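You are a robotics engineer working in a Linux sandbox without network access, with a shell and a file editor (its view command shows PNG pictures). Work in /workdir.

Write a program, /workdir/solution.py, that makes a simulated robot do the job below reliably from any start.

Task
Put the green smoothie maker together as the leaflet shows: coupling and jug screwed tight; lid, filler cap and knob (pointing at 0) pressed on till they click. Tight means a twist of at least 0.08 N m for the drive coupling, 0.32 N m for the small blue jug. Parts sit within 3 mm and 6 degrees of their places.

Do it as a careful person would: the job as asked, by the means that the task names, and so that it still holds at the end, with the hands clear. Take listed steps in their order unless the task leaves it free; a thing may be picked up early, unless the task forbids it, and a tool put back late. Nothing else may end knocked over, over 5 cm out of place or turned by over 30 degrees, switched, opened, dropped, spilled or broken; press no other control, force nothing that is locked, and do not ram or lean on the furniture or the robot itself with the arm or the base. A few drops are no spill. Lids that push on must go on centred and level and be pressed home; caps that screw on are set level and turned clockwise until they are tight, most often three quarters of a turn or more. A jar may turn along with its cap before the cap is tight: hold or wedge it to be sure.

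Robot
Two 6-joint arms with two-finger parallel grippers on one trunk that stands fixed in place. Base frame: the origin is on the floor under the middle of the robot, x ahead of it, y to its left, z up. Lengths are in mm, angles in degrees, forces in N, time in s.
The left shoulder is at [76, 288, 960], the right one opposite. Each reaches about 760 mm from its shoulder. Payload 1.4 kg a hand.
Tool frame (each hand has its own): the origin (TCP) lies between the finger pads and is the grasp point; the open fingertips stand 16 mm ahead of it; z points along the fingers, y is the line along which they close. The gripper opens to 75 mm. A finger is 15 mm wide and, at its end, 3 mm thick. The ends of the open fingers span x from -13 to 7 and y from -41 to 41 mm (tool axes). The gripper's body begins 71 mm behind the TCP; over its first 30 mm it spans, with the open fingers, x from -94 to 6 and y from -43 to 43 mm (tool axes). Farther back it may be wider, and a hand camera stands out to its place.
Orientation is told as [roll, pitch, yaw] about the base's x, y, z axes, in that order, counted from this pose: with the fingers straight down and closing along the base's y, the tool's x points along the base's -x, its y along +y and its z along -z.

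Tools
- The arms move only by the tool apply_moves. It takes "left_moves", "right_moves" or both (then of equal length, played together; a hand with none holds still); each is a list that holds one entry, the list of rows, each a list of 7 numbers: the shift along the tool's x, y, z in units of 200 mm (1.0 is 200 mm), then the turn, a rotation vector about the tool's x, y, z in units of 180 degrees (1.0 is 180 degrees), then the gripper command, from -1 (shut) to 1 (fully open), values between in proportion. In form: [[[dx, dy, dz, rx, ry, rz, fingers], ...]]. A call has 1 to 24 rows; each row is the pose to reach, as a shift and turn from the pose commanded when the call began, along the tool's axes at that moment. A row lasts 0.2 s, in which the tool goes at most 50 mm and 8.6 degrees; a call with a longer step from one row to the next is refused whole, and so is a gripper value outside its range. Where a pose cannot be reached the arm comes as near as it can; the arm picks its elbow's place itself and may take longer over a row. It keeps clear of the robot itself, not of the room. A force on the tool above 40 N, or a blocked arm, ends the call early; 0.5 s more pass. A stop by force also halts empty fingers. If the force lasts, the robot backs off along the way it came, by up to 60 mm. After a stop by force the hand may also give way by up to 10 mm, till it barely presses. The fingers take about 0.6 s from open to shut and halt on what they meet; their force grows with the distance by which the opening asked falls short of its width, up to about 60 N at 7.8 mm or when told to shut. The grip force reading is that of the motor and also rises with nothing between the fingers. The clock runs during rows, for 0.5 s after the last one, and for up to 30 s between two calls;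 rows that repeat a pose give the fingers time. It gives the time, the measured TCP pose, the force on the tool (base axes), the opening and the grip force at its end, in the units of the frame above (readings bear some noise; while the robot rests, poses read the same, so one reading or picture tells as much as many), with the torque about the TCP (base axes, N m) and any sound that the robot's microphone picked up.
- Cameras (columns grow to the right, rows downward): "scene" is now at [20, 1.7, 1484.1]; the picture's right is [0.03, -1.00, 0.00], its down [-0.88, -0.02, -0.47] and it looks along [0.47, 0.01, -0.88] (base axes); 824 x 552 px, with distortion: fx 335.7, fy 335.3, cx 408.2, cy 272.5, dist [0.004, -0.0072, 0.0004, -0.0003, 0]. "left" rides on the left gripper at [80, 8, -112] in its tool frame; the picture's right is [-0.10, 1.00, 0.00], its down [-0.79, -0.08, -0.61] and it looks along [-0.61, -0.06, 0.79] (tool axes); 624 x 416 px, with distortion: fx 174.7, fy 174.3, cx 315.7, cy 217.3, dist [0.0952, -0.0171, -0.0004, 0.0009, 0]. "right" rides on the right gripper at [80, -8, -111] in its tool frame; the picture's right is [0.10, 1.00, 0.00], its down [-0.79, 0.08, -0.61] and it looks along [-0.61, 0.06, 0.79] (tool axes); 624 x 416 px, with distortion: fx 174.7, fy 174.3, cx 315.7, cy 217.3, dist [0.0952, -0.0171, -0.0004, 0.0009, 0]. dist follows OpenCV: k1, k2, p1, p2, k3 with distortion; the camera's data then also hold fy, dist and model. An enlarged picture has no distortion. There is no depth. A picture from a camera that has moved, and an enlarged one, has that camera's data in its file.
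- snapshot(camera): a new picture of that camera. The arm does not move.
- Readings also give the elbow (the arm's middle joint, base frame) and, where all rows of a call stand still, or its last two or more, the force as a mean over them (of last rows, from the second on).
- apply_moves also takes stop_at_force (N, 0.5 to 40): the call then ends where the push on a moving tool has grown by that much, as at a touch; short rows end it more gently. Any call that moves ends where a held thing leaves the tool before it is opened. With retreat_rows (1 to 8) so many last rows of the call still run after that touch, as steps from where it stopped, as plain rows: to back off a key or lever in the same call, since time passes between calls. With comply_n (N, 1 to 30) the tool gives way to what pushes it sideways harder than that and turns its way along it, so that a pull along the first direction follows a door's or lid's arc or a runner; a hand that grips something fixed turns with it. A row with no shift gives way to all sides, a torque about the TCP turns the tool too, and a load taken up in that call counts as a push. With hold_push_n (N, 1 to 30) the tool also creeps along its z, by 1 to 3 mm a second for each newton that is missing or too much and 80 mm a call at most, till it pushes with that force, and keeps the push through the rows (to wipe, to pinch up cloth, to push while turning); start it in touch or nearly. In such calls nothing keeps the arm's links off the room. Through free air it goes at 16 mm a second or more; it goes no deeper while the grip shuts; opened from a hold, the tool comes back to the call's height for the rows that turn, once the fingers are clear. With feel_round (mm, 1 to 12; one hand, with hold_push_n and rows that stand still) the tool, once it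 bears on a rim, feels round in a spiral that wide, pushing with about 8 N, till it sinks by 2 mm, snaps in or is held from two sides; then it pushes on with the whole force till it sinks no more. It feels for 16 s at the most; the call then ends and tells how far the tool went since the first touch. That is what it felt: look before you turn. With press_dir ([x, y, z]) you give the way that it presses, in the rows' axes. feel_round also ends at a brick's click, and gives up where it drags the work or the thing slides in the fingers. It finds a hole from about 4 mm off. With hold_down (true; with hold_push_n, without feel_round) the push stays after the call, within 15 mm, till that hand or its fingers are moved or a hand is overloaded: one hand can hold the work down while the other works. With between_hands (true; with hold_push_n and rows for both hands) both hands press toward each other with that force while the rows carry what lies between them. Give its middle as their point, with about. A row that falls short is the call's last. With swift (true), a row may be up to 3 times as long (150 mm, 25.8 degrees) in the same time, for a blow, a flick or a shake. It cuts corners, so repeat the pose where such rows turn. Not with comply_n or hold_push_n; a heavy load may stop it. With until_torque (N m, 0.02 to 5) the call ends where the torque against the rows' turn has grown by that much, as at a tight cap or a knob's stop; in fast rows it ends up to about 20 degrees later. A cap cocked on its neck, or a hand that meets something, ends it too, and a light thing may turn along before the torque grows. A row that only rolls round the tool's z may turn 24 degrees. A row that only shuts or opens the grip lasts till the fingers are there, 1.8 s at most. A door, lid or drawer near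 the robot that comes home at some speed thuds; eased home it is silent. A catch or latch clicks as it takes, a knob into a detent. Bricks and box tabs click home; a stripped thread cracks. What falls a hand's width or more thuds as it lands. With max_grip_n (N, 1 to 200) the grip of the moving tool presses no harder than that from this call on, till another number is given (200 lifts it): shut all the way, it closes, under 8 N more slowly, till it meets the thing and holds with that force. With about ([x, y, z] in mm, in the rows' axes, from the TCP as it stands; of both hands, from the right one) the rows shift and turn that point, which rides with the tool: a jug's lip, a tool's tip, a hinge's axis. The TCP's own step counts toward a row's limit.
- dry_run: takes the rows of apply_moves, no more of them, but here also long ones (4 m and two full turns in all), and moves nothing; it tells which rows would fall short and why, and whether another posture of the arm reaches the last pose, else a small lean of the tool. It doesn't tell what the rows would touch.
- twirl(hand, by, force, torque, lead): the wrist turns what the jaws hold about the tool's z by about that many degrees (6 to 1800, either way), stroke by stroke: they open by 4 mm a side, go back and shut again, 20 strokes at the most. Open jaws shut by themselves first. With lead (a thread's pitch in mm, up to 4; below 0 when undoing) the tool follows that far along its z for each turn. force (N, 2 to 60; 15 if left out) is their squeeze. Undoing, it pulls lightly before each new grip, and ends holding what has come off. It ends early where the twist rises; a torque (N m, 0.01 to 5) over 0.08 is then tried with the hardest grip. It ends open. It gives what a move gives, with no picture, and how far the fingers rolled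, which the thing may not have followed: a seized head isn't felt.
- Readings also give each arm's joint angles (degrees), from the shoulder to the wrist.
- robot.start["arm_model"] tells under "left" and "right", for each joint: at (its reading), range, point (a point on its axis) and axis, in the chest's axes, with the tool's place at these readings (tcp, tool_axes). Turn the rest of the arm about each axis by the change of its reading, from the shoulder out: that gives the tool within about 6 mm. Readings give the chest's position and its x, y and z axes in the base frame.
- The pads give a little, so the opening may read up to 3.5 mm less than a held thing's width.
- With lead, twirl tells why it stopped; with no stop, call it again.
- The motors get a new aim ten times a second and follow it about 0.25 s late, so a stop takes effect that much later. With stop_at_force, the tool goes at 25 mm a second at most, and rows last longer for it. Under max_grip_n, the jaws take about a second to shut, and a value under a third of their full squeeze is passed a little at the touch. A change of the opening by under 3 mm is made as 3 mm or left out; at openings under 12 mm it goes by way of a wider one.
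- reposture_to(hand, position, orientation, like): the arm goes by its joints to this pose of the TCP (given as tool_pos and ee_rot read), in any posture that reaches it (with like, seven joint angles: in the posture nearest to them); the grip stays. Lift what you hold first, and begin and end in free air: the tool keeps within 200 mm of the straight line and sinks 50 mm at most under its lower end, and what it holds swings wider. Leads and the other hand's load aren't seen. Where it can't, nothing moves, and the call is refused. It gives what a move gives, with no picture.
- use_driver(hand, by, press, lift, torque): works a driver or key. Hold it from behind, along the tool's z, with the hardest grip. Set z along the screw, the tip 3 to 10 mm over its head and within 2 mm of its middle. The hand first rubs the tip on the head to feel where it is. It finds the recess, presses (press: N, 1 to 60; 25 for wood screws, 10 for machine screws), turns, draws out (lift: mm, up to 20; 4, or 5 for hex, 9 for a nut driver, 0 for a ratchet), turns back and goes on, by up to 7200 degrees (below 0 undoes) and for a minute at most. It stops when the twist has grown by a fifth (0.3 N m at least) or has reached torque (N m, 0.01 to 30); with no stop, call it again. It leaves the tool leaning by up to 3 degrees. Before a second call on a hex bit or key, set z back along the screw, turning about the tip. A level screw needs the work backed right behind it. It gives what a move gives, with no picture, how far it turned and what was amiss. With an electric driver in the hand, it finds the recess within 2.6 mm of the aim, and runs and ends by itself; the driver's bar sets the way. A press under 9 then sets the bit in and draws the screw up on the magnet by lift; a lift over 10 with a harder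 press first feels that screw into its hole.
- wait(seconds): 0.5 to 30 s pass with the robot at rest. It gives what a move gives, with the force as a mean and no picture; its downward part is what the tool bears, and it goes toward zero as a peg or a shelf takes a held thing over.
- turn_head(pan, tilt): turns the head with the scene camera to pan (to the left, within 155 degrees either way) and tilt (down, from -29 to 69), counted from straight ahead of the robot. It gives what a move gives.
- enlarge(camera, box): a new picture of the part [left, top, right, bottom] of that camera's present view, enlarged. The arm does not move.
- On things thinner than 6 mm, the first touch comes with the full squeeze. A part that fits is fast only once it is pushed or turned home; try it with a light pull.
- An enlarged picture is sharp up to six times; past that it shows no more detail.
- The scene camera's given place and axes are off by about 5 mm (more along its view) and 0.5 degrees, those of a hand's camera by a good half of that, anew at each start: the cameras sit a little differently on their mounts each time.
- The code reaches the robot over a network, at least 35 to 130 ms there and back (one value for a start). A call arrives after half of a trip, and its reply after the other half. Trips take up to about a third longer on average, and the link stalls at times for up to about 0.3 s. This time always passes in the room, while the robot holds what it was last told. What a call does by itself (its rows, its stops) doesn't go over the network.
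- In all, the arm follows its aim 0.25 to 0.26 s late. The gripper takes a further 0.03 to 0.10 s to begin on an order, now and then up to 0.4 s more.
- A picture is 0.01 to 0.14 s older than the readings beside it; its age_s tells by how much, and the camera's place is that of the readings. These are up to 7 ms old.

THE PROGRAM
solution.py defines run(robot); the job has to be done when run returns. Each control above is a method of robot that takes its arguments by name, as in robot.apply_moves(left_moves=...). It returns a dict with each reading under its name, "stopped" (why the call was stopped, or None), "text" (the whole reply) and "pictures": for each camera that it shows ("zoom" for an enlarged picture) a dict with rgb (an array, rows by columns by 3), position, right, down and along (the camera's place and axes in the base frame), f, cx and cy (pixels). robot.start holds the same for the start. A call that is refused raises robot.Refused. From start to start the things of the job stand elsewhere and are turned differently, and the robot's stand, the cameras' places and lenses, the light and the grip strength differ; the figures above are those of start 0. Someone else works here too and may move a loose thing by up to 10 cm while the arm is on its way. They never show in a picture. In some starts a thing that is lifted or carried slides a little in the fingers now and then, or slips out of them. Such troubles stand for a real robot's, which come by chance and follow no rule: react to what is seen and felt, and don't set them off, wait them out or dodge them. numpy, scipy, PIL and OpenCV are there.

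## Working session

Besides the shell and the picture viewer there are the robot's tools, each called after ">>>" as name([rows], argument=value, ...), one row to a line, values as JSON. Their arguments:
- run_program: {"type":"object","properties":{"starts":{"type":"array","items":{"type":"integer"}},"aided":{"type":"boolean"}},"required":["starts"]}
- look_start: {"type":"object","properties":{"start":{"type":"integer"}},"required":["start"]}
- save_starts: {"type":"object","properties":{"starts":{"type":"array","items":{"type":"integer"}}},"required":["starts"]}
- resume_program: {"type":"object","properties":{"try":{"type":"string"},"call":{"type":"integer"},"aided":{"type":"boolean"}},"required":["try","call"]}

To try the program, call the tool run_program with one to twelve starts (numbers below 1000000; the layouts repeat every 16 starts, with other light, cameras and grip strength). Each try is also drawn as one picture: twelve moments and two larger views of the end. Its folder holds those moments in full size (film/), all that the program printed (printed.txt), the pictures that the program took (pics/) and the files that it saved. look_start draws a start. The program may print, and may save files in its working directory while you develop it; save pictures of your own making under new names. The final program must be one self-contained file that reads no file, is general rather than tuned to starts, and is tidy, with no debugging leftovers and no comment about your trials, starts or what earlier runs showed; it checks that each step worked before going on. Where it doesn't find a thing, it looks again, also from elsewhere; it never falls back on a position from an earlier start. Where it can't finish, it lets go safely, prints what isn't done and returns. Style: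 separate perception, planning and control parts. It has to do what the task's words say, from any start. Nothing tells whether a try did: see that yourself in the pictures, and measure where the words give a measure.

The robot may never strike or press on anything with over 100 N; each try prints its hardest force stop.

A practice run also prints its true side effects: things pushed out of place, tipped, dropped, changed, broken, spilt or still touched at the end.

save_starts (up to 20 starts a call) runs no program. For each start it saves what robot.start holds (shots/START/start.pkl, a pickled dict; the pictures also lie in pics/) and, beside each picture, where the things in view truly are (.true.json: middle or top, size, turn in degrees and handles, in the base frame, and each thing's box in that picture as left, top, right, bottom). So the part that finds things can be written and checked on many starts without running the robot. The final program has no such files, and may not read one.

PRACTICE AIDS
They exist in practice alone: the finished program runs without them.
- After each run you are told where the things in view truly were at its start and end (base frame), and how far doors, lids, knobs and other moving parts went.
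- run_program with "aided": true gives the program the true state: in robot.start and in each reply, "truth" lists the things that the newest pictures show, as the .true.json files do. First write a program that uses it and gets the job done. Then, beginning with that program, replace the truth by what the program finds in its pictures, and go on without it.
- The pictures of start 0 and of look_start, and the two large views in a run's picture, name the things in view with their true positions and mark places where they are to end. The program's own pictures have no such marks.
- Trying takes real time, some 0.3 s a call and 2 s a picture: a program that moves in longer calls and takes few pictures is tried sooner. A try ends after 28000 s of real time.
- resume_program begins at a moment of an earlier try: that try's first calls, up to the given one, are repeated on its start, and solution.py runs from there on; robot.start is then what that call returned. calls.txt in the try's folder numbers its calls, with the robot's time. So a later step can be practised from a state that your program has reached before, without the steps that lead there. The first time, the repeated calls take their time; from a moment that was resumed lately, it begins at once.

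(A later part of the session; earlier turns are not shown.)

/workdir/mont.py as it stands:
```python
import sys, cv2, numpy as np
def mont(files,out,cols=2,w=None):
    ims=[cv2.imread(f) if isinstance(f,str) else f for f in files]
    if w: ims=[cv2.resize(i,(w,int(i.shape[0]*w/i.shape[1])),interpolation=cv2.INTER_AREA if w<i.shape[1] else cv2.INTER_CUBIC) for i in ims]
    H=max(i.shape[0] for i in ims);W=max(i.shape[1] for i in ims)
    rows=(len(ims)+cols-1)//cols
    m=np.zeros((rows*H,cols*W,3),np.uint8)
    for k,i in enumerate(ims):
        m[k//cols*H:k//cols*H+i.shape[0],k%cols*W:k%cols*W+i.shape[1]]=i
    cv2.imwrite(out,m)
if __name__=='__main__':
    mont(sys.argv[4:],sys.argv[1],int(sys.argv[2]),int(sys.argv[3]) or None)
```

View /workdir/pics/a.png

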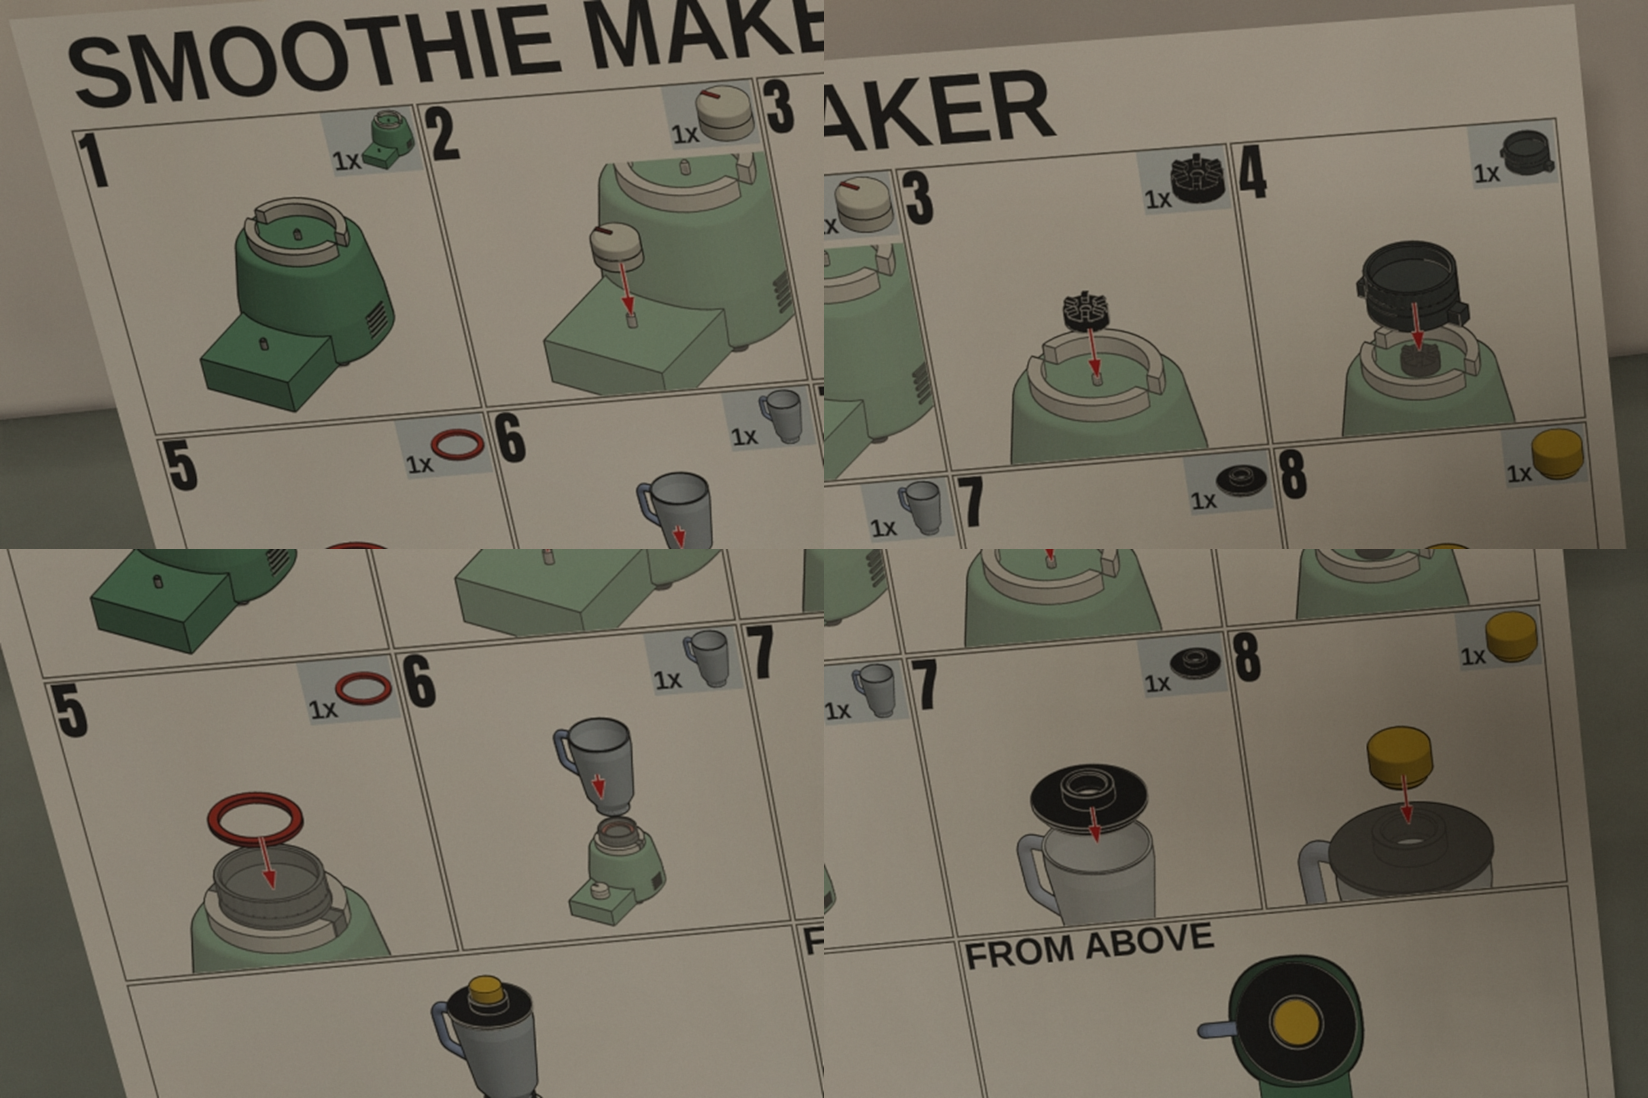

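View /workdir/pics/b.png

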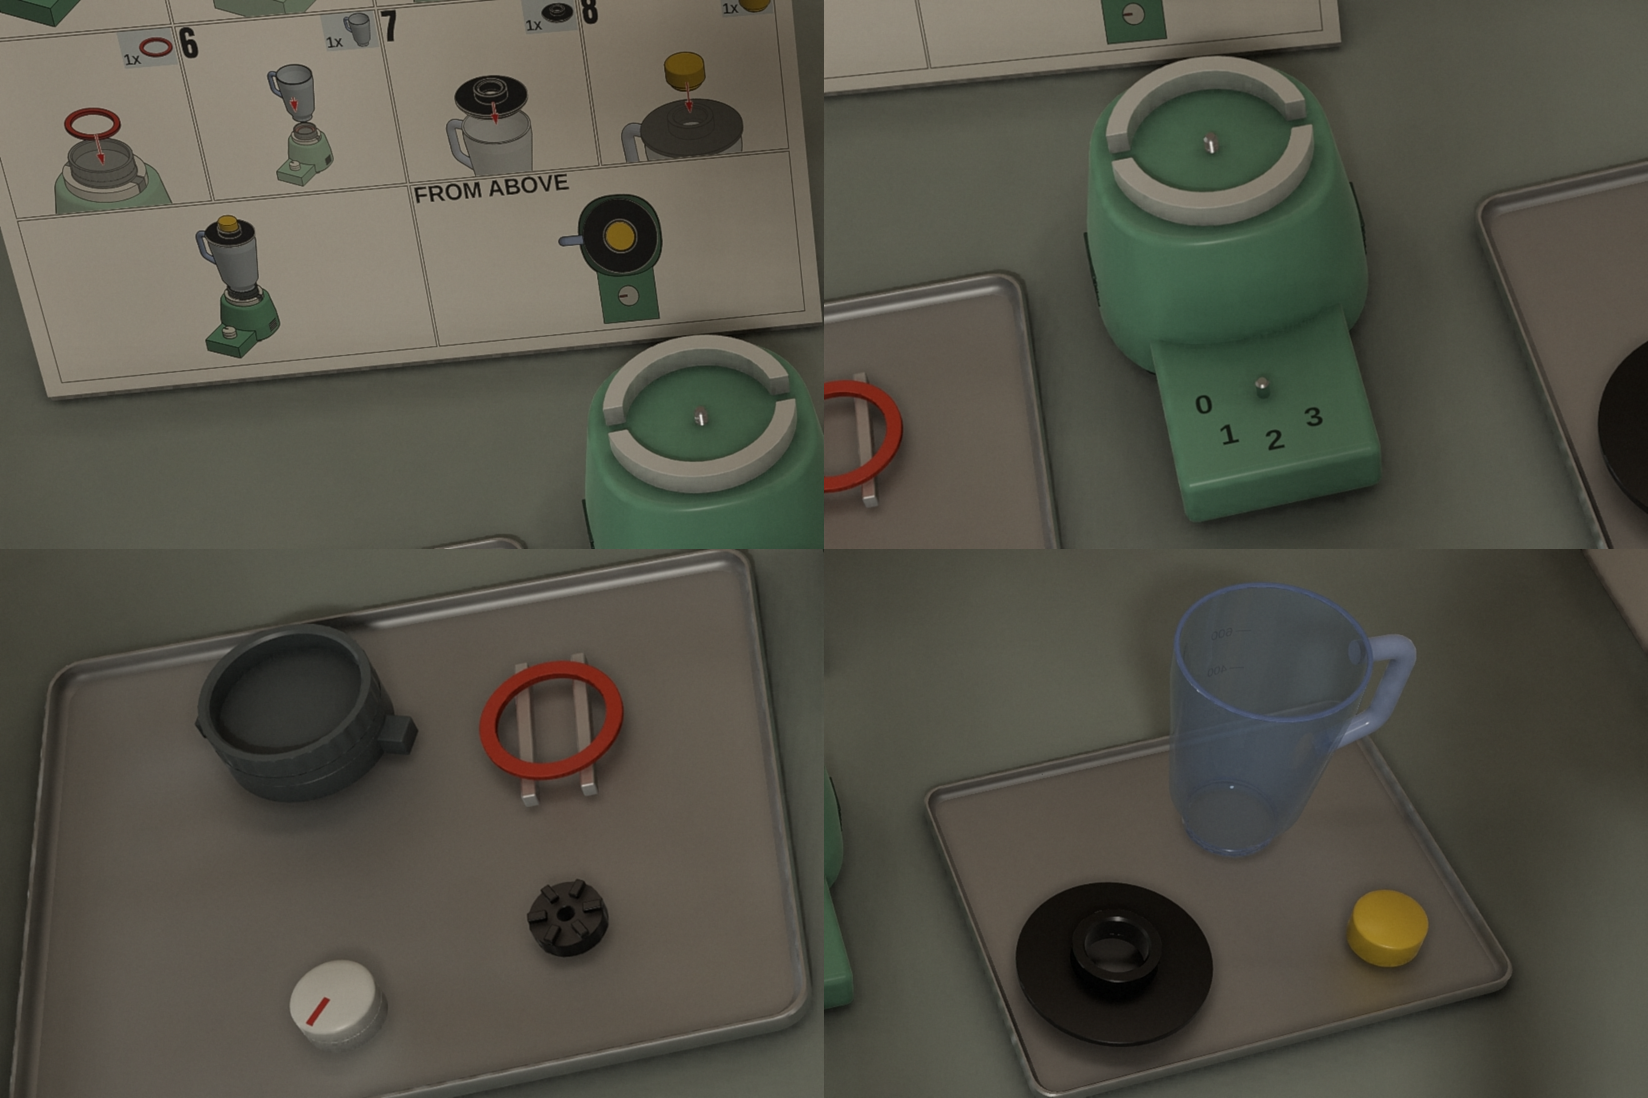

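View /workdir/pics/m0.png

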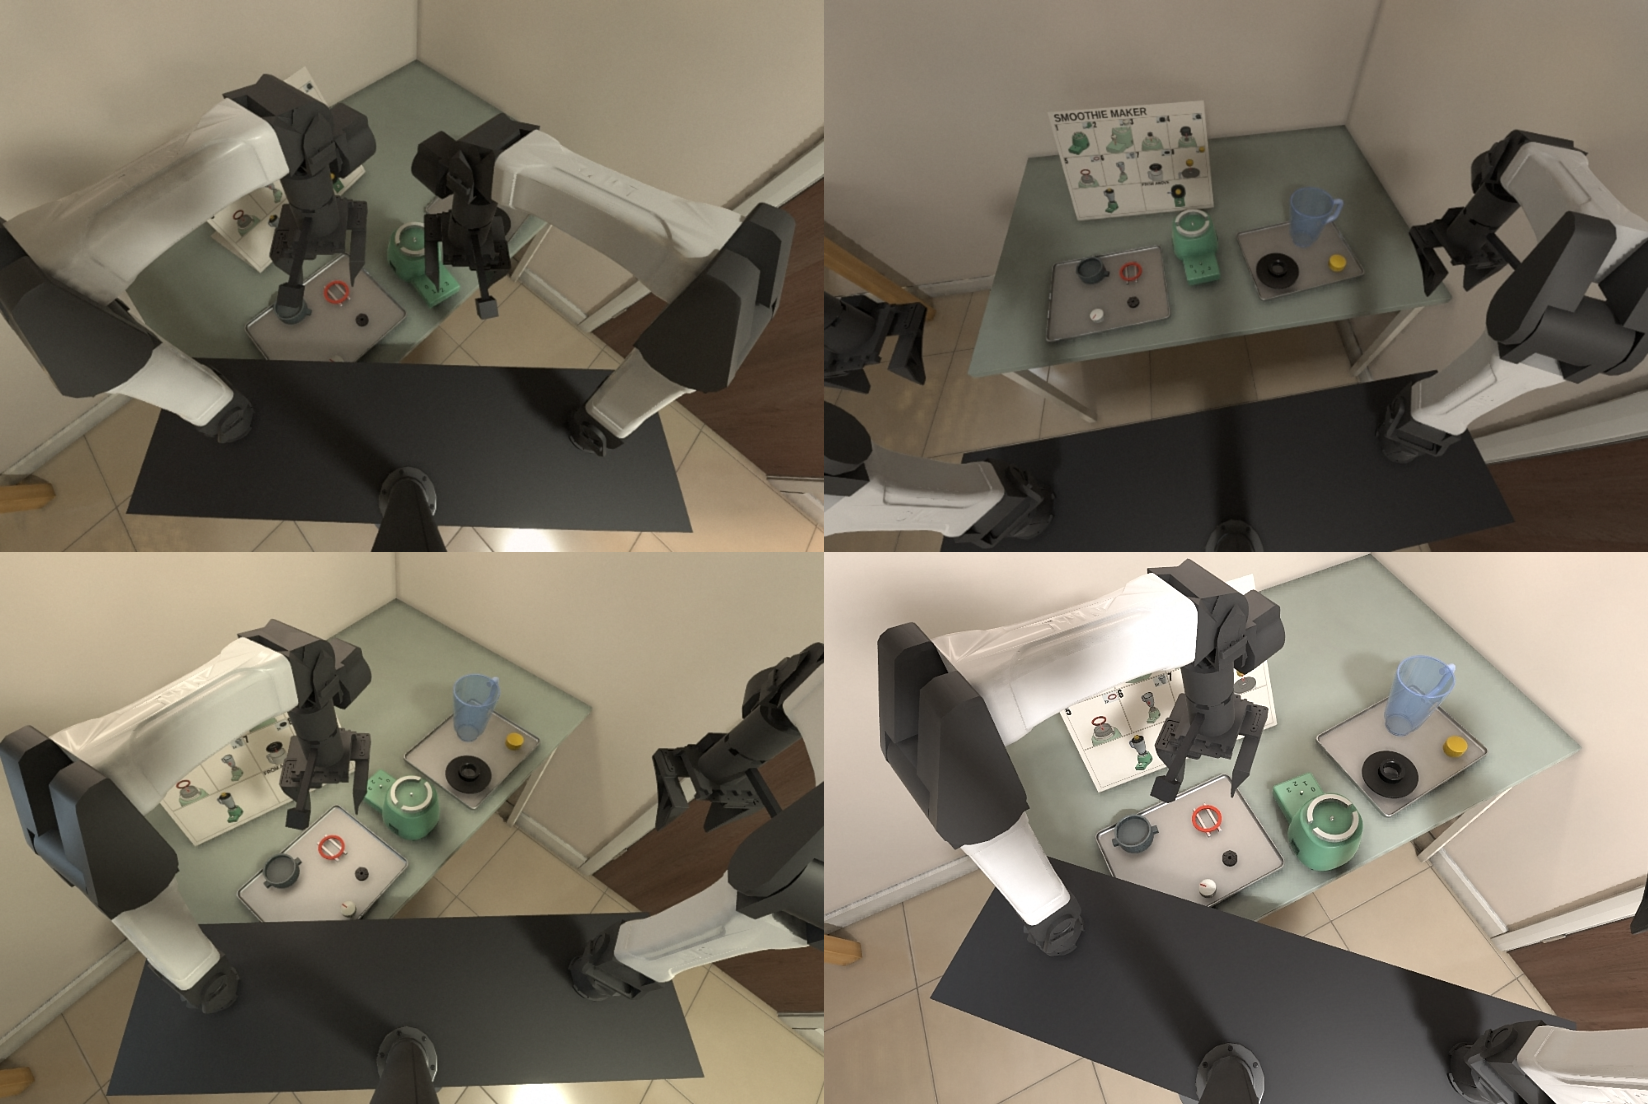

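```bash
cd /workdir; python3 - <<'E'
import cv2, numpy as np, pickle
from mont import mont
ims=[cv2.imread(f'/workdir/shots/{i}/pics/000_scene.png')[60:400,150:650] for i in range(4,16)]
mont(ims,'pics/a.png',3)
for i in range(16):
    s=pickle.load(open(f'shots/{i}/start.pkl','rb'))
    print(i,s['left_tool_pos'],s['right_tool_pos'],s['left_ee_rot'],s['text'].split('\n')[-3:][0],s['text'].split('\n')[-1], s['pictures']['scene']['f'],s['pictures']['left']['f'])
E
```

```text
0 [243.0, 124.2, 1033.5] [262.7, -79.4, 991.1] [-1.0, -0.4, -0.2] chest position: [-0.2, 0.2, 960.1] head pan, tilt: [1.5, 62.0] 335.7 174.7
1 [256.8, 473.5, 989.1] [268.5, -452.7, 987.9] [0.8, -0.1, 0.4] chest position: [0.1, -0.1, 960.1] head pan, tilt: [-9.6, 56.1] 335.3 174.7
2 [313.2, 111.5, 993.4] [268.2, -455.0, 989.0] [-0.6, 0.0, -0.3] chest position: [-0.0, 0.2, 960.1] head pan, tilt: [-1.9, 62.0] 351.1 174.7
3 [298.7, 146.6, 992.2] [269.3, -458.2, 990.1] [-0.5, 0.1, -0.2] chest position: [-0.0, 0.0, 959.8] head pan, tilt: [17.1, 64.0] 412.1 174.7
4 [287.2, 426.7, 989.0] [280.2, -181.4, 1016.2] [0.9, 0.1, 0.5] chest position: [-0.2, -0.0, 960.0] head pan, tilt: [-4.5, 56.5] 335.4 174.7
5 [284.7, 433.1, 1019.8] [237.9, -490.1, 994.7] [1.0, 0.0, 0.5] chest position: [-0.1, -0.1, 959.8] head pan, tilt: [-11.3, 52.0] 404.3 174.7
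6 [297.5, 150.2, 1029.5] [263.0, -80.1, 991.7] [-0.5, -0.1, -0.2] chest position: [0.1, 0.0, 960.0] head pan, tilt: [-3.3, 56.6] 417.2 174.7
7 [285.1, 172.9, 991.5] [308.6, -126.0, 991.4] [-0.4, 0.0, 0.0] chest position: [0.1, 0.1, 960.2] head pan, tilt: [-3.1, 54.6] 389.9 174.7
8 [239.0, 489.7, 989.7] [283.6, -433.7, 988.9] [0.8, 0.0, 0.2] chest position: [0.0, 0.1, 960.1] head pan, tilt: [-2.5, 49.7] 407.5 174.7
9 [305.5, 125.4, 992.8] [281.2, -179.7, 1030.1] [0.2, 1.2, -0.3] chest position: [0.1, 0.0, 960.0] head pan, tilt: [-7.2, 56.0] 395.0 174.7
10 [298.7, 150.4, 992.1] [305.7, -136.0, 991.3] [-0.6, -0.2, 0.1] chest position: [-0.1, 0.1, 959.9] head pan, tilt: [-4.3, 55.1] 422.2 174.7
11 [282.4, 430.4, 989.9] [324.8, -225.5, 991.4] [0.6, 0.4, 0.3] chest position: [0.1, -0.1, 959.7] head pan, tilt: [-20.4, 61.8] 377.1 174.7
12 [244.0, 485.8, 989.2] [279.9, -438.1, 988.4] [0.8, 0.0, 0.1] chest position: [0.1, 0.0, 960.0] head pan, tilt: [-0.7, 58.5] 401.8 174.7
13 [236.1, 491.6, 991.4] [258.7, -85.7, 1015.5] [0.8, 0.1, 0.4] chest position: [0.1, -0.0, 960.1] head pan, tilt: [2.7, 54.6] 348.2 174.7
14 [287.5, 173.7, 990.9] [282.2, -436.2, 989.6] [0.4, -0.5, -0.1] chest position: [0.1, -0.0, 960.0] head pan, tilt: [7.7, 51.0] 341.6 174.7
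15 [296.9, 156.6, 992.2] [249.5, -103.9, 1022.8] [0.3, -0.5, -0.1] chest position: [-0.1, 0.1, 960.0] head pan, tilt: [15.1, 62.5] 382.0 174.7
```

View /workdir/pics/a.png

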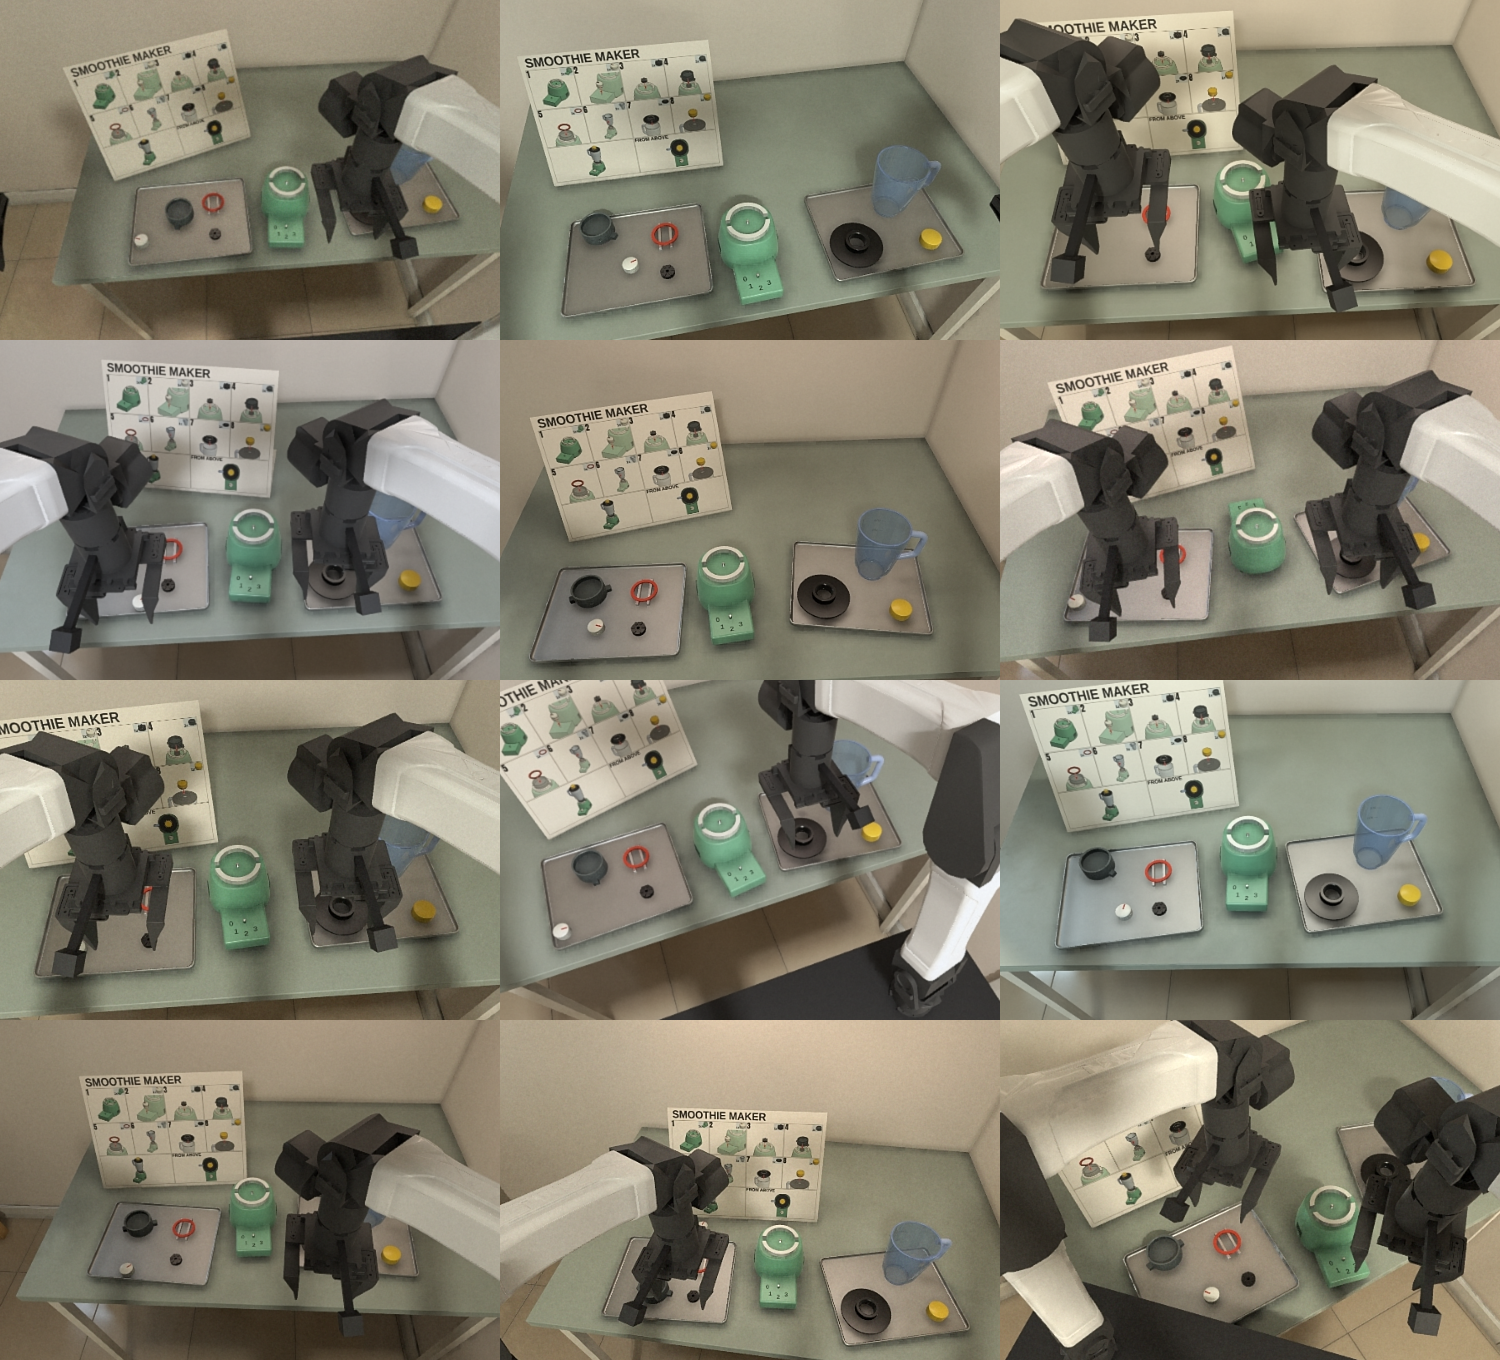

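```bash
cd /workdir; cat > kin.py <<'E'
import numpy as np, pickle
from scipy.spatial.transform import Rotation as Rot
R0=np.diag([-1.,1.,-1.])
def rotv(v): return Rot.from_rotvec(v).as_matrix()
def Rz(d):
    c,s=np.cos(np.radians(d)),np.sin(np.radians(d)); return np.array([[c,-s,0],[s,c,0],[0,0,1.]])
def Ry(d):
    c,s=np.cos(np.radians(d)),np.sin(np.radians(d)); return np.array([[c,0,s],[0,1,0],[-s,0,c]])
def Rx(d):
    c,s=np.cos(np.radians(d)),np.sin(np.radians(d)); return np.array([[1,0,0],[0,c,-s],[0,s,c]])
def grasp_R(yaw,lean): return Rz(yaw)@Ry(-lean)@R0
def rpy_R(r): return Rz(r[2])@Ry(r[1])@Rx(r[0])@R0
J=[0,1,3,4,5,6]
def axang(a,t):
    K=np.array([[0,-a[2],a[1]],[a[2],0,-a[0]],[-a[1],a[0],0]]); return np.eye(3)+np.sin(t)*K+(1-np.cos(t))*K@K
class Kin:
    def __init__(s,m,chest):
        s.q0=np.array(m['at'])[J]; s.lim=np.array(m['range'])[J]
        s.pt=np.array(m['point'])[J]+chest; s.ax=np.array(m['axis'])[J]; s.ax/=np.linalg.norm(s.ax,axis=1)[:,None]
        s.tcp=np.array(m['tcp'])+chest; s.R=Rot.from_matrix(np.array(m['tool_axes']).T).as_matrix()
    def fk(s,q,full=False):
        R=np.eye(3);t=np.zeros(3);P=[];A=[]
        for i in range(6):
            P.append(R@s.pt[i]+t);A.append(R@s.ax[i])
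            r=axang(s.ax[i],np.radians(q[i]-s.q0[i]))
            t=t+R@(s.pt[i]-r@s.pt[i]);R=R@r
        if full: return R@s.tcp+t,R@s.R,np.array(P),np.array(A)
        return R@s.tcp+t,R@s.R
if __name__=='__main__':
    s=pickle.load(open('shots/0/start.pkl','rb'))
    for h in ('left','right'):
        k=Kin(s['arm_model'][h],np.array(s['chest position']))
        np.set_printoptions(precision=3,suppress=True)
        for q in ([0,0,90,90,90,0],[0,0,90,0,90,0],[0,10,90,0,90,0],[0,0,100,0,90,0],[10,0,90,0,90,0],[0,0,90,0,100,0],[0,0,90,0,90,10]):
            p,R,P,A=k.fk(q,True);print(h,q,p,R.T.round(2).tolist())
            if q==[0,0,90,0,90,0]: print(P,A)
        for i in range(1,16):
            t=pickle.load(open(f'shots/{i}/start.pkl','rb'))
            p,R=k.fk(np.array(t['arm_model'][h]['at'])[J]); print(i,p-t[h+'_tool_pos'],np.degrees(Rot.from_matrix(R@rpy_R(t[h+'_ee_rot']).T).as_rotvec()))
E
python3 kin.py
```

```text
left [0, 0, 90, 90, 90, 0] [ 280.81   300.192 1043.78 ] [[-1.0, 0.0, -0.0], [0.0, 1.0, -0.0], [0.0, -0.0, -1.0]]
left [0, 0, 90, 0, 90, 0] [ 565.166  300.181 1240.155] [[0.0, -0.0, -1.0], [0.0, 1.0, -0.0], [1.0, -0.0, 0.0]]
[[  59.8    300.2    919.2  ]
 [  79.841  300.172  960.1  ]
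 [  79.833  300.229 1224.098]
 [ 324.8    300.161 1284.146]
 [ 398.809  300.17  1323.688]
 [ 434.115  300.138 1284.149]] [[ 0.  0. -1.]
 [ 0.  1.  0.]
 [ 0.  1. -0.]
 [ 0.  1.  0.]
 [-0.  0.  1.]
 [-1.  0. -0.]]
left [0, 10, 90, 0, 90, 0] [ 606.424  300.18  1151.625] [[-0.17, -0.0, -0.98], [0.0, 1.0, -0.0], [0.98, -0.0, -0.17]]
left [0, 0, 100, 0, 90, 0] [ 560.581  300.181 1155.634] [[-0.17, -0.0, -0.98], [0.0, 1.0, -0.0], [0.98, -0.0, -0.17]]
left [10, 0, 90, 0, 90, 0] [ 557.485  212.426 1240.155] [[0.0, -0.0, -1.0], [0.17, 0.98, -0.0], [0.98, -0.17, 0.0]]
left [0, 0, 90, 0, 100, 0] [ 562.637  329.068 1240.155] [[0.0, -0.0, -1.0], [-0.17, 0.98, -0.0], [0.98, 0.17, 0.0]]
left [0, 0, 90, 0, 90, 10] [ 565.165  292.54  1240.813] [[0.0, -0.17, -0.98], [0.0, 0.98, -0.17], [1.0, -0.0, 0.0]]
1 [-0.135  0.161  0.107] [ 0.02  -0.    -0.038]
2 [-0.221  0.205  0.019] [-0.044 -0.04  -0.012]
3 [-0.268 -0.03   0.237] [ 0.003  0.002 -0.002]
4 [-0.211  0.08  -0.115] [-0.041 -0.004  0.002]
5 [-0.195  0.244  0.067] [-0.003 -0.017  0.013]
6 [-0.344  0.356  0.158] [-0.05   0.033  0.028]
7 [-0.126  0.196  0.12 ] [-0.042  0.036 -0.041]
8 [-0.173  0.204 -0.169] [-0.05  -0.003 -0.018]
9 [-0.187  0.136 -0.025] [-0.054 -0.036 -0.024]
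10 [-0.322  0.097 -0.079] [ 0.039  0.027 -0.041]
11 [-0.084  0.154 -0.077] [ 0.029 -0.039  0.021]
12 [-0.087  0.227  0.036] [ 0.045  0.007 -0.038]
13 [-0.355  0.215  0.05 ] [-0.002 -0.031  0.032]
14 [-0.177  0.252  0.125] [-0.051  0.034 -0.031]
15 [-0.36   0.243 -0.001] [-0.022 -0.018 -0.011]
right [0, 0, 90, 90, 90, 0] [ 280.828 -299.754 1043.846] [[-1.0, 0.0, -0.0], [0.0, 1.0, 0.0], [0.0, 0.0, -1.0]]
right [0, 0, 90, 0, 90, 0] [ 565.013 -299.766 1240.193] [[0.0, 0.0, -1.0], [0.0, 1.0, 0.0], [1.0, -0.0, 0.0]]
[[  59.8   -299.8    919.2  ]
 [  79.765 -299.766  960.1  ]
 [  79.746 -299.748 1224.095]
 [ 324.747 -299.77  1284.112]
 [ 398.707 -299.778 1323.678]
 [ 434.049 -299.783 1284.111]] [[ 0.  0.  1.]
 [ 0.  1.  0.]
 [ 0.  1. -0.]
 [ 0.  1.  0.]
 [ 0. -0. -1.]
 [ 1. -0.  0.]]
right [0, 10, 90, 0, 90, 0] [ 606.279 -299.768 1151.675] [[-0.17, 0.0, -0.98], [0.0, 1.0, 0.0], [0.98, -0.0, -0.17]]
right [0, 0, 100, 0, 90, 0] [ 560.436 -299.766 1155.683] [[-0.17, 0.0, -0.98], [0.0, 1.0, 0.0], [0.98, -0.0, -0.17]]
right [10, 0, 90, 0, 90, 0] [ 557.332 -212.038 1240.193] [[0.0, 0.0, -1.0], [-0.17, 0.98, 0.0], [0.98, 0.17, 0.0]]
right [0, 0, 90, 0, 100, 0] [ 562.489 -328.644 1240.193] [[0.0, 0.0, -1.0], [0.17, 0.98, 0.0], [0.98, -0.17, 0.0]]
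right [0, 0, 90, 0, 90, 10] [ 565.013 -292.14  1240.864] [[0.0, 0.17, -0.98], [0.0, 0.98, 0.17], [1.0, -0.0, 0.0]]
1 [-0.147  0.507  0.08 ] [ 0.033 -0.    -0.018]
2 [-0.01   0.291  0.107] [0.003 0.051 0.023]
3 [-0.161  0.203  0.062] [-0.046  0.    -0.024]
4 [-0.316  0.312  0.12 ] [-0.038  0.017 -0.033]
5 [-0.171  0.307  0.176] [-0.011  0.013 -0.017]
6 [-0.38   0.491  0.288] [ 0.034  0.035 -0.005]
7 [-0.168  0.373  0.109] [-0.032 -0.008  0.007]
8 [0.029 0.521 0.141] [ 0.042 -0.033 -0.017]
9 [-0.313  0.32   0.288] [-0.009  0.031  0.027]
10 [-0.112  0.032  0.23 ] [ 0.047 -0.015  0.045]
11 [-0.137  0.445  0.172] [ 0.004 -0.046 -0.004]
12 [-0.351  0.113  0.109] [-0.048  0.027 -0.056]
13 [-0.131 -0.02   0.239] [-0.036 -0.007  0.036]
14 [-0.017  0.277  0.051] [ 0.026 -0.042  0.004]
15 [-0.178  0.168  0.152] [-0.025  0.009  0.001]
```

```bash
cd /workdir; cat >> kin.py <<'E'
E
cat > ik.py <<'E'
import numpy as np
from kin import *
LIM=np.array([[-148,173],[-88,118],[2,175],[-88,88],[2,178],[-118,118.]])
def ik(hand,p,R):
    sg=1 if hand=='left' else -1
    z=R[:,2];x=R[:,0]
    W=np.array(p)-166.3*z-44*x-np.array([60,300*sg,960])
    a=np.arctan2(W[1],W[0]); e=np.array([np.cos(a),np.sin(a),0]); n=np.array([-np.sin(a),np.cos(a),0])
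    lat=np.arcsin(np.clip(z@n,-1,1)); pit=np.arctan2(-z[2],z@e)
    r=np.hypot(W[0],W[1])-20-74*np.cos(pit); h=W[2]+74*np.sin(pit)
    L1,L2=264,np.hypot(245,60); d=np.hypot(r,h)
    c=(d*d-L1*L1-L2*L2)/(2*L1*L2)
    if abs(c)>1: return None
    b=np.arccos(c); j2=np.arctan2(r,h)-np.arctan2(L2*np.sin(b),L1+L2*np.cos(b))
    j4=b+np.arctan2(60,245)
    j5=pit-(j2+j4-np.pi/2)
    u=np.cos(pit)*e-np.sin(pit)*np.array([0,0,1.]); x0=np.cross(n,u); y0=np.cross(z,x0)
    j7=np.arctan2(x@y0,x@x0)
    return np.degrees([-sg*a,j2,j4,j5,np.pi/2+sg*lat,-sg*j7])
def margin(hand,p,R):
    q=ik(hand,p,R)
    if q is None: return -99
    return min(np.min(q-LIM[:,0]),np.min(LIM[:,1]-q),q[2]-13.8-15)
if __name__=='__main__':
    s=pickle.load(open('shots/0/start.pkl','rb'))
    for h in ('left','right'):
        k=Kin(s['arm_model'][h],np.array(s['chest position']))
        for q in ([10,20,70,40,60,30],[-20,50,50,20,120,-70]):
            print(q,ik(h,*k.fk(q)))
    for z in (755,790,840,900,980,1010,1040):
        print('z',z)
        for D in (250,400,450,500,550,600,650,700):
            out=[]
            for lean in (-30,0,15,25,35,45,60,75,90):
                ok=[y for y in range(-180,180,3) if margin('left',[60+D,300,z],grasp_R(y,lean))>3]
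                if not ok: out.append(f'{lean}: -');continue
                a=np.abs(ok); out.append(f'{lean}: {a.min()}..{a.max()}')
            print('  D',D,' | '.join(out))
E
python3 ik.py
```

```text
[10, 20, 70, 40, 60, 30] [ 9.98242891 19.9547463  70.04319815 40.00411778 59.97889182 29.98891102]
[-20, 50, 50, 20, 120, -70] [-20.02595011  49.99087943  49.97739905  20.02128986 119.96878742
 -70.01552461]
[10, 20, 70, 40, 60, 30] [10.03183638 19.96045943 70.01324416 40.01114127 60.02564899 30.02597347]
[-20, 50, 50, 20, 120, -70] [-19.97905631  49.89547563  50.15661838  19.95397675 120.01968702
 -69.98262668]
z 755
  D 250 -30: 0..138 | 0: 0..123 | 15: 0..114 | 25: 0..105 | 35: 0..96 | 45: 18..87 | 60: 36..72 | 75: 42..60 | 90: -
  D 400 -30: 48..126 | 0: 0..120 | 15: 0..114 | 25: 0..108 | 35: 0..102 | 45: 0..96 | 60: 0..84 | 75: 33..75 | 90: -
  D 450 -30: 69..126 | 0: 0..120 | 15: 0..114 | 25: 0..108 | 35: 0..102 | 45: 0..96 | 60: 0..87 | 75: 21..75 | 90: -
  D 500 -30: 90..123 | 0: 54..117 | 15: 0..114 | 25: 0..108 | 35: 0..99 | 45: 0..93 | 60: 0..84 | 75: 0..78 | 90: 57..63
  D 550 -30: 108..123 | 0: - | 15: - | 25: 0..66 | 35: 0..72 | 45: 0..75 | 60: 0..75 | 75: 0..72 | 90: 39..66
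  D 600 -30: - | 0: - | 15: - | 25: - | 35: 0..45 | 45: 0..57 | 60: 0..63 | 75: 0..66 | 90: 0..66
  D 650 -30: - | 0: - | 15: - | 25: - | 35: - | 45: 0..30 | 60: 0..48 | 75: 0..57 | 90: 0..57
  D 700 -30: - | 0: - | 15: - | 25: - | 35: - | 45: - | 60: 0..21 | 75: 0..36 | 90: 0..36
z 790
  D 250 -30: 0..138 | 0: 0..123 | 15: 0..114 | 25: 0..105 | 35: 0..96 | 45: 9..87 | 60: 36..72 | 75: 42..60 | 90: -
  D 400 -30: 54..126 | 0: 0..120 | 15: 0..114 | 25: 0..108 | 35: 0..102 | 45: 0..96 | 60: 0..84 | 75: 27..75 | 90: -
  D 450 -30: 72..126 | 0: 0..120 | 15: 0..114 | 25: 0..108 | 35: 0..102 | 45: 0..96 | 60: 0..87 | 75: 0..75 | 90: -
  D 500 -30: 90..123 | 0: 60..117 | 15: 0..114 | 25: 0..108 | 35: 0..96 | 45: 0..90 | 60: 0..84 | 75: 0..78 | 90: 51..63
  D 550 -30: 108..123 | 0: - | 15: - | 25: 0..63 | 35: 0..72 | 45: 0..75 | 60: 0..75 | 75: 0..72 | 90: 30..66
  D 600 -30: - | 0: - | 15: - | 25: - | 35: 0..42 | 45: 0..54 | 60: 0..63 | 75: 0..66 | 90: 0..66
  D 650 -30: - | 0: - | 15: - | 25: - | 35: - | 45: 0..27 | 60: 0..48 | 75: 0..57 | 90: 0..60
  D 700 -30: - | 0: - | 15: - | 25: - | 35: - | 45: - | 60: 0..24 | 75: 0..39 | 90: 0..42
z 840
  D 250 -30: 0..138 | 0: 0..123 | 15: 0..114 | 25: 0..105 | 35: 0..96 | 45: 0..87 | 60: 30..72 | 75: 42..60 | 90: -
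  D 400 -30: 63..126 | 0: 0..120 | 15: 0..114 | 25: 0..108 | 35: 0..102 | 45: 0..96 | 60: 0..84 | 75: 0..75 | 90: -
  D 450 -30: 78..126 | 0: 0..120 | 15: 0..114 | 25: 0..108 | 35: 0..102 | 45: 0..96 | 60: 0..87 | 75: 0..75 | 90: 57..63
  D 500 -30: 93..123 | 0: 72..117 | 15: 0..114 | 25: 0..96 | 35: 0..90 | 45: 0..87 | 60: 0..81 | 75: 0..78 | 90: 39..63
  D 550 -30: 108..123 | 0: - | 15: - | 25: 0..54 | 35: 0..66 | 45: 0..72 | 60: 0..72 | 75: 0..72 | 90: 0..66
  D 600 -30: - | 0: - | 15: - | 25: - | 35: 0..36 | 45: 0..51 | 60: 0..63 | 75: 0..66 | 90: 0..66
  D 650 -30: - | 0: - | 15: - | 25: - | 35: - | 45: 0..21 | 60: 0..48 | 75: 0..57 | 90: 0..63
  D 700 -30: - | 0: - | 15: - | 25: - | 35: - | 45: - | 60: 0..21 | 75: 0..42 | 90: 0..45
z 900
  D 250 -30: 12..138 | 0: 0..123 | 15: 0..114 | 25: 0..105 | 35: 0..96 | 45: 0..87 | 60: 0..72 | 75: 36..60 | 90: -
  D 400 -30: 75..126 | 0: 0..120 | 15: 0..114 | 25: 0..108 | 35: 0..102 | 45: 0..96 | 60: 0..84 | 75: 0..75 | 90: 51..60
  D 450 -30: 87..126 | 0: 21..120 | 15: 0..114 | 25: 0..102 | 35: 0..93 | 45: 0..90 | 60: 0..84 | 75: 0..75 | 90: 30..63
  D 500 -30: 96..123 | 0: 105..117 | 15: 0..75 | 25: 0..81 | 35: 0..81 | 45: 0..81 | 60: 0..78 | 75: 0..75 | 90: 0..63
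  D 550 -30: 114..123 | 0: - | 15: - | 25: 0..30 | 35: 0..57 | 45: 0..66 | 60: 0..69 | 75: 0..72 | 90: 0..66
  D 600 -30: - | 0: - | 15: - | 25: - | 35: 0..15 | 45: 0..45 | 60: 0..60 | 75: 0..66 | 90: 0..66
  D 650 -30: - | 0: - | 15: - | 25: - | 35: - | 45: - | 60: 0..42 | 75: 0..57 | 90: 0..66
  D 700 -30: - | 0: - | 15: - | 25: - | 35: - | 45: - | 60: 0..15 | 75: 0..39 | 90: 0..48
z 980
  D 250 -30: 78..138 | 0: 0..123 | 15: 0..114 | 25: 0..102 | 35: 0..90 | 45: 0..84 | 60: 0..72 | 75: 0..60 | 90: 42..42
  D 400 -30: 93..126 | 0: 78..120 | 15: 0..90 | 25: 0..87 | 35: 0..84 | 45: 0..81 | 60: 0..78 | 75: 0..72 | 90: 0..60
  D 450 -30: 102..126 | 0: - | 15: 0..60 | 25: 0..72 | 35: 0..75 | 45: 0..78 | 60: 0..75 | 75: 0..72 | 90: 0..63
  D 500 -30: 111..123 | 0: - | 15: - | 25: 0..45 | 35: 0..63 | 45: 0..69 | 60: 0..72 | 75: 0..72 | 90: 0..63
  D 550 -30: 123..123 | 0: - | 15: - | 25: - | 35: 0..33 | 45: 0..51 | 60: 0..63 | 75: 0..69 | 90: 0..66
  D 600 -30: - | 0: - | 15: - | 25: - | 35: - | 45: 0..27 | 60: 0..51 | 75: 0..63 | 90: 0..66
  D 650 -30: - | 0: - | 15: - | 25: - | 35: - | 45: - | 60: 0..33 | 75: 0..51 | 90: 0..63
  D 700 -30: - | 0: - | 15: - | 25: - | 35: - | 45: - | 60: - | 75: 0..33 | 90: 0..45
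z 1010
  D 250 -30: 93..138 | 0: 0..123 | 15: 0..93 | 25: 0..87 | 35: 0..81 | 45: 0..75 | 60: 0..66 | 75: 0..57 | 90: 27..42
  D 400 -30: 102..126 | 0: - | 15: 0..66 | 25: 0..75 | 35: 0..75 | 45: 0..75 | 60: 0..75 | 75: 0..72 | 90: 0..60
  D 450 -30: 108..126 | 0: - | 15: 0..12 | 25: 0..60 | 35: 0..69 | 45: 0..72 | 60: 0..72 | 75: 0..72 | 90: 0..63
  D 500 -30: 117..123 | 0: - | 15: - | 25: 0..18 | 35: 0..54 | 45: 0..63 | 60: 0..69 | 75: 0..72 | 90: 0..63
  D 550 -30: - | 0: - | 15: - | 25: - | 35: 0..12 | 45: 0..45 | 60: 0..60 | 75: 0..66 | 90: 0..66
  D 600 -30: - | 0: - | 15: - | 25: - | 35: - | 45: 0..9 | 60: 0..48 | 75: 0..60 | 90: 0..66
  D 650 -30: - | 0: - | 15: - | 25: - | 35: - | 45: - | 60: 0..27 | 75: 0..48 | 90: 0..63
  D 700 -30: - | 0: - | 15: - | 25: - | 35: - | 45: - | 60: - | 75: 0..27 | 90: 0..45
z 1040
  D 250 -30: 111..138 | 0: - | 15: 0..66 | 25: 0..72 | 35: 0..69 | 45: 0..69 | 60: 0..63 | 75: 0..57 | 90: 0..42
  D 400 -30: 108..126 | 0: - | 15: 0..30 | 25: 0..60 | 35: 0..69 | 45: 0..69 | 60: 0..72 | 75: 0..69 | 90: 0..60
  D 450 -30: 114..126 | 0: - | 15: - | 25: 0..45 | 35: 0..60 | 45: 0..66 | 60: 0..69 | 75: 0..69 | 90: 0..63
  D 500 -30: 123..123 | 0: - | 15: - | 25: - | 35: 0..42 | 45: 0..57 | 60: 0..66 | 75: 0..69 | 90: 0..63
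  D 550 -30: - | 0: - | 15: - | 25: - | 35: - | 45: 0..36 | 60: 0..57 | 75: 0..66 | 90: 0..66
  D 600 -30: - | 0: - | 15: - | 25: - | 35: - | 45: - | 60: 0..42 | 75: 0..57 | 90: 0..66
  D 650 -30: - | 0: - | 15: - | 25: - | 35: - | 45: - | 60: 0..15 | 75: 0..45 | 90: 0..60
  D 700 -30: - | 0: - | 15: - | 25: - | 35: - | 45: - | 60: - | 75: 0..21 | 90: 0..42
```

```bash
cd /workdir; cat > dev.py <<'E'
import numpy as np, pickle, time
from scipy.spatial.transform import Rotation as Rot
from kin import *
from ik import ik, margin
np.set_printoptions(precision=2,suppress=True,linewidth=160)
def rv(R): return np.degrees(Rot.from_matrix(R).as_rotvec())
class Hand:
    def __init__(s,robot,name):
        s.robot=robot;s.name=name;s.read(robot.start);s.cp=s.p.copy();s.cR=s.R.copy();s.g=s.w/37.5-1
    def read(s,r):
        n=s.name;s.r=r;s.p=np.array(r[n+'_tool_pos']);s.R=rpy_R(r[n+'_ee_rot']);s.w=r[n+'_grip_width'];s.F=np.array(r[n+'_wrist_force']);s.T=np.array(r[n+'_torque']);s.q=np.array(r[n+'_joint angles'])[J]
    def row(s,p,R,g):
        return [*(s.cR.T@(p-s.cp)/200),*(rv(s.cR.T@R)/180),g]
    def go(s,p=None,R=None,g=None,step=40,turn=8,hold=0,show=True,**kw):
        p=s.cp if p is None else np.array(p,float);R=s.cR if R is None else R
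        if g is not None: s.g=g
        v=Rot.from_matrix(s.cR.T@R).as_rotvec()
        n=max(1,int(np.ceil(max(np.linalg.norm(p-s.cp)/step,np.degrees(np.linalg.norm(v))/turn))))
        P=[(s.cp+(p-s.cp)*k/n,s.cR@rotv(v*k/n)) for k in range(1,n+1)]+[(p,R)]*hold
        for i in range(0,len(P),24):
            c=P[i:i+24];t=time.time()
            r=s.robot.apply_moves(**{s.name+'_moves':[[s.row(a,b,s.g) for a,b in c]]},**kw)
            s.cp,s.cR=c[-1];s.read(r)
            if r['stopped']: break
        if show: print(s.name,'t',r['time'],'cmd',s.cp,'err',s.p-s.cp,rv(s.R@s.cR.T),'F',s.F,'T',s.T,'w',s.w,r[s.name+'_gripper_force'],'stop',r['stopped'],'real %.1f'%(time.time()-t),list(r['pictures']))
        return r
E
cat > solution.py <<'E'
import sys; sys.path.insert(0,'/workdir')
from dev import *
def run(robot):
    L=Hand(robot,'left');Rr=Hand(robot,'right')
    r=L.go([400,60,1000],grasp_R(0,45))
    print(r['text']);print([k for k in r])
    r=Rr.go([350,-150,1060],grasp_R(75,60))
    t=time.time();r=robot.snapshot(camera='right');print(time.time()-t,r['text'],list(r))
    t=time.time();r=robot.enlarge(camera='right',box=[160,20,470,230]);print(time.time()-t,r['text'],list(r))
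    r=robot.snapshot(camera='scene')
    r=robot.snapshot(camera='left')
    r=robot.enlarge(camera='left',box=[210,150,420,290])
    L.go(g=-1,hold=2)
    r=robot.snapshot(camera='left')
    r=robot.enlarge(camera='left',box=[210,150,420,290])
    r=robot.enlarge(camera='right',box=[160,20,470,230])
    print(robot.dry_run(left_moves=[[[0,0,2,0,0,0,1]]]))
E
```

```text
(no output)
```

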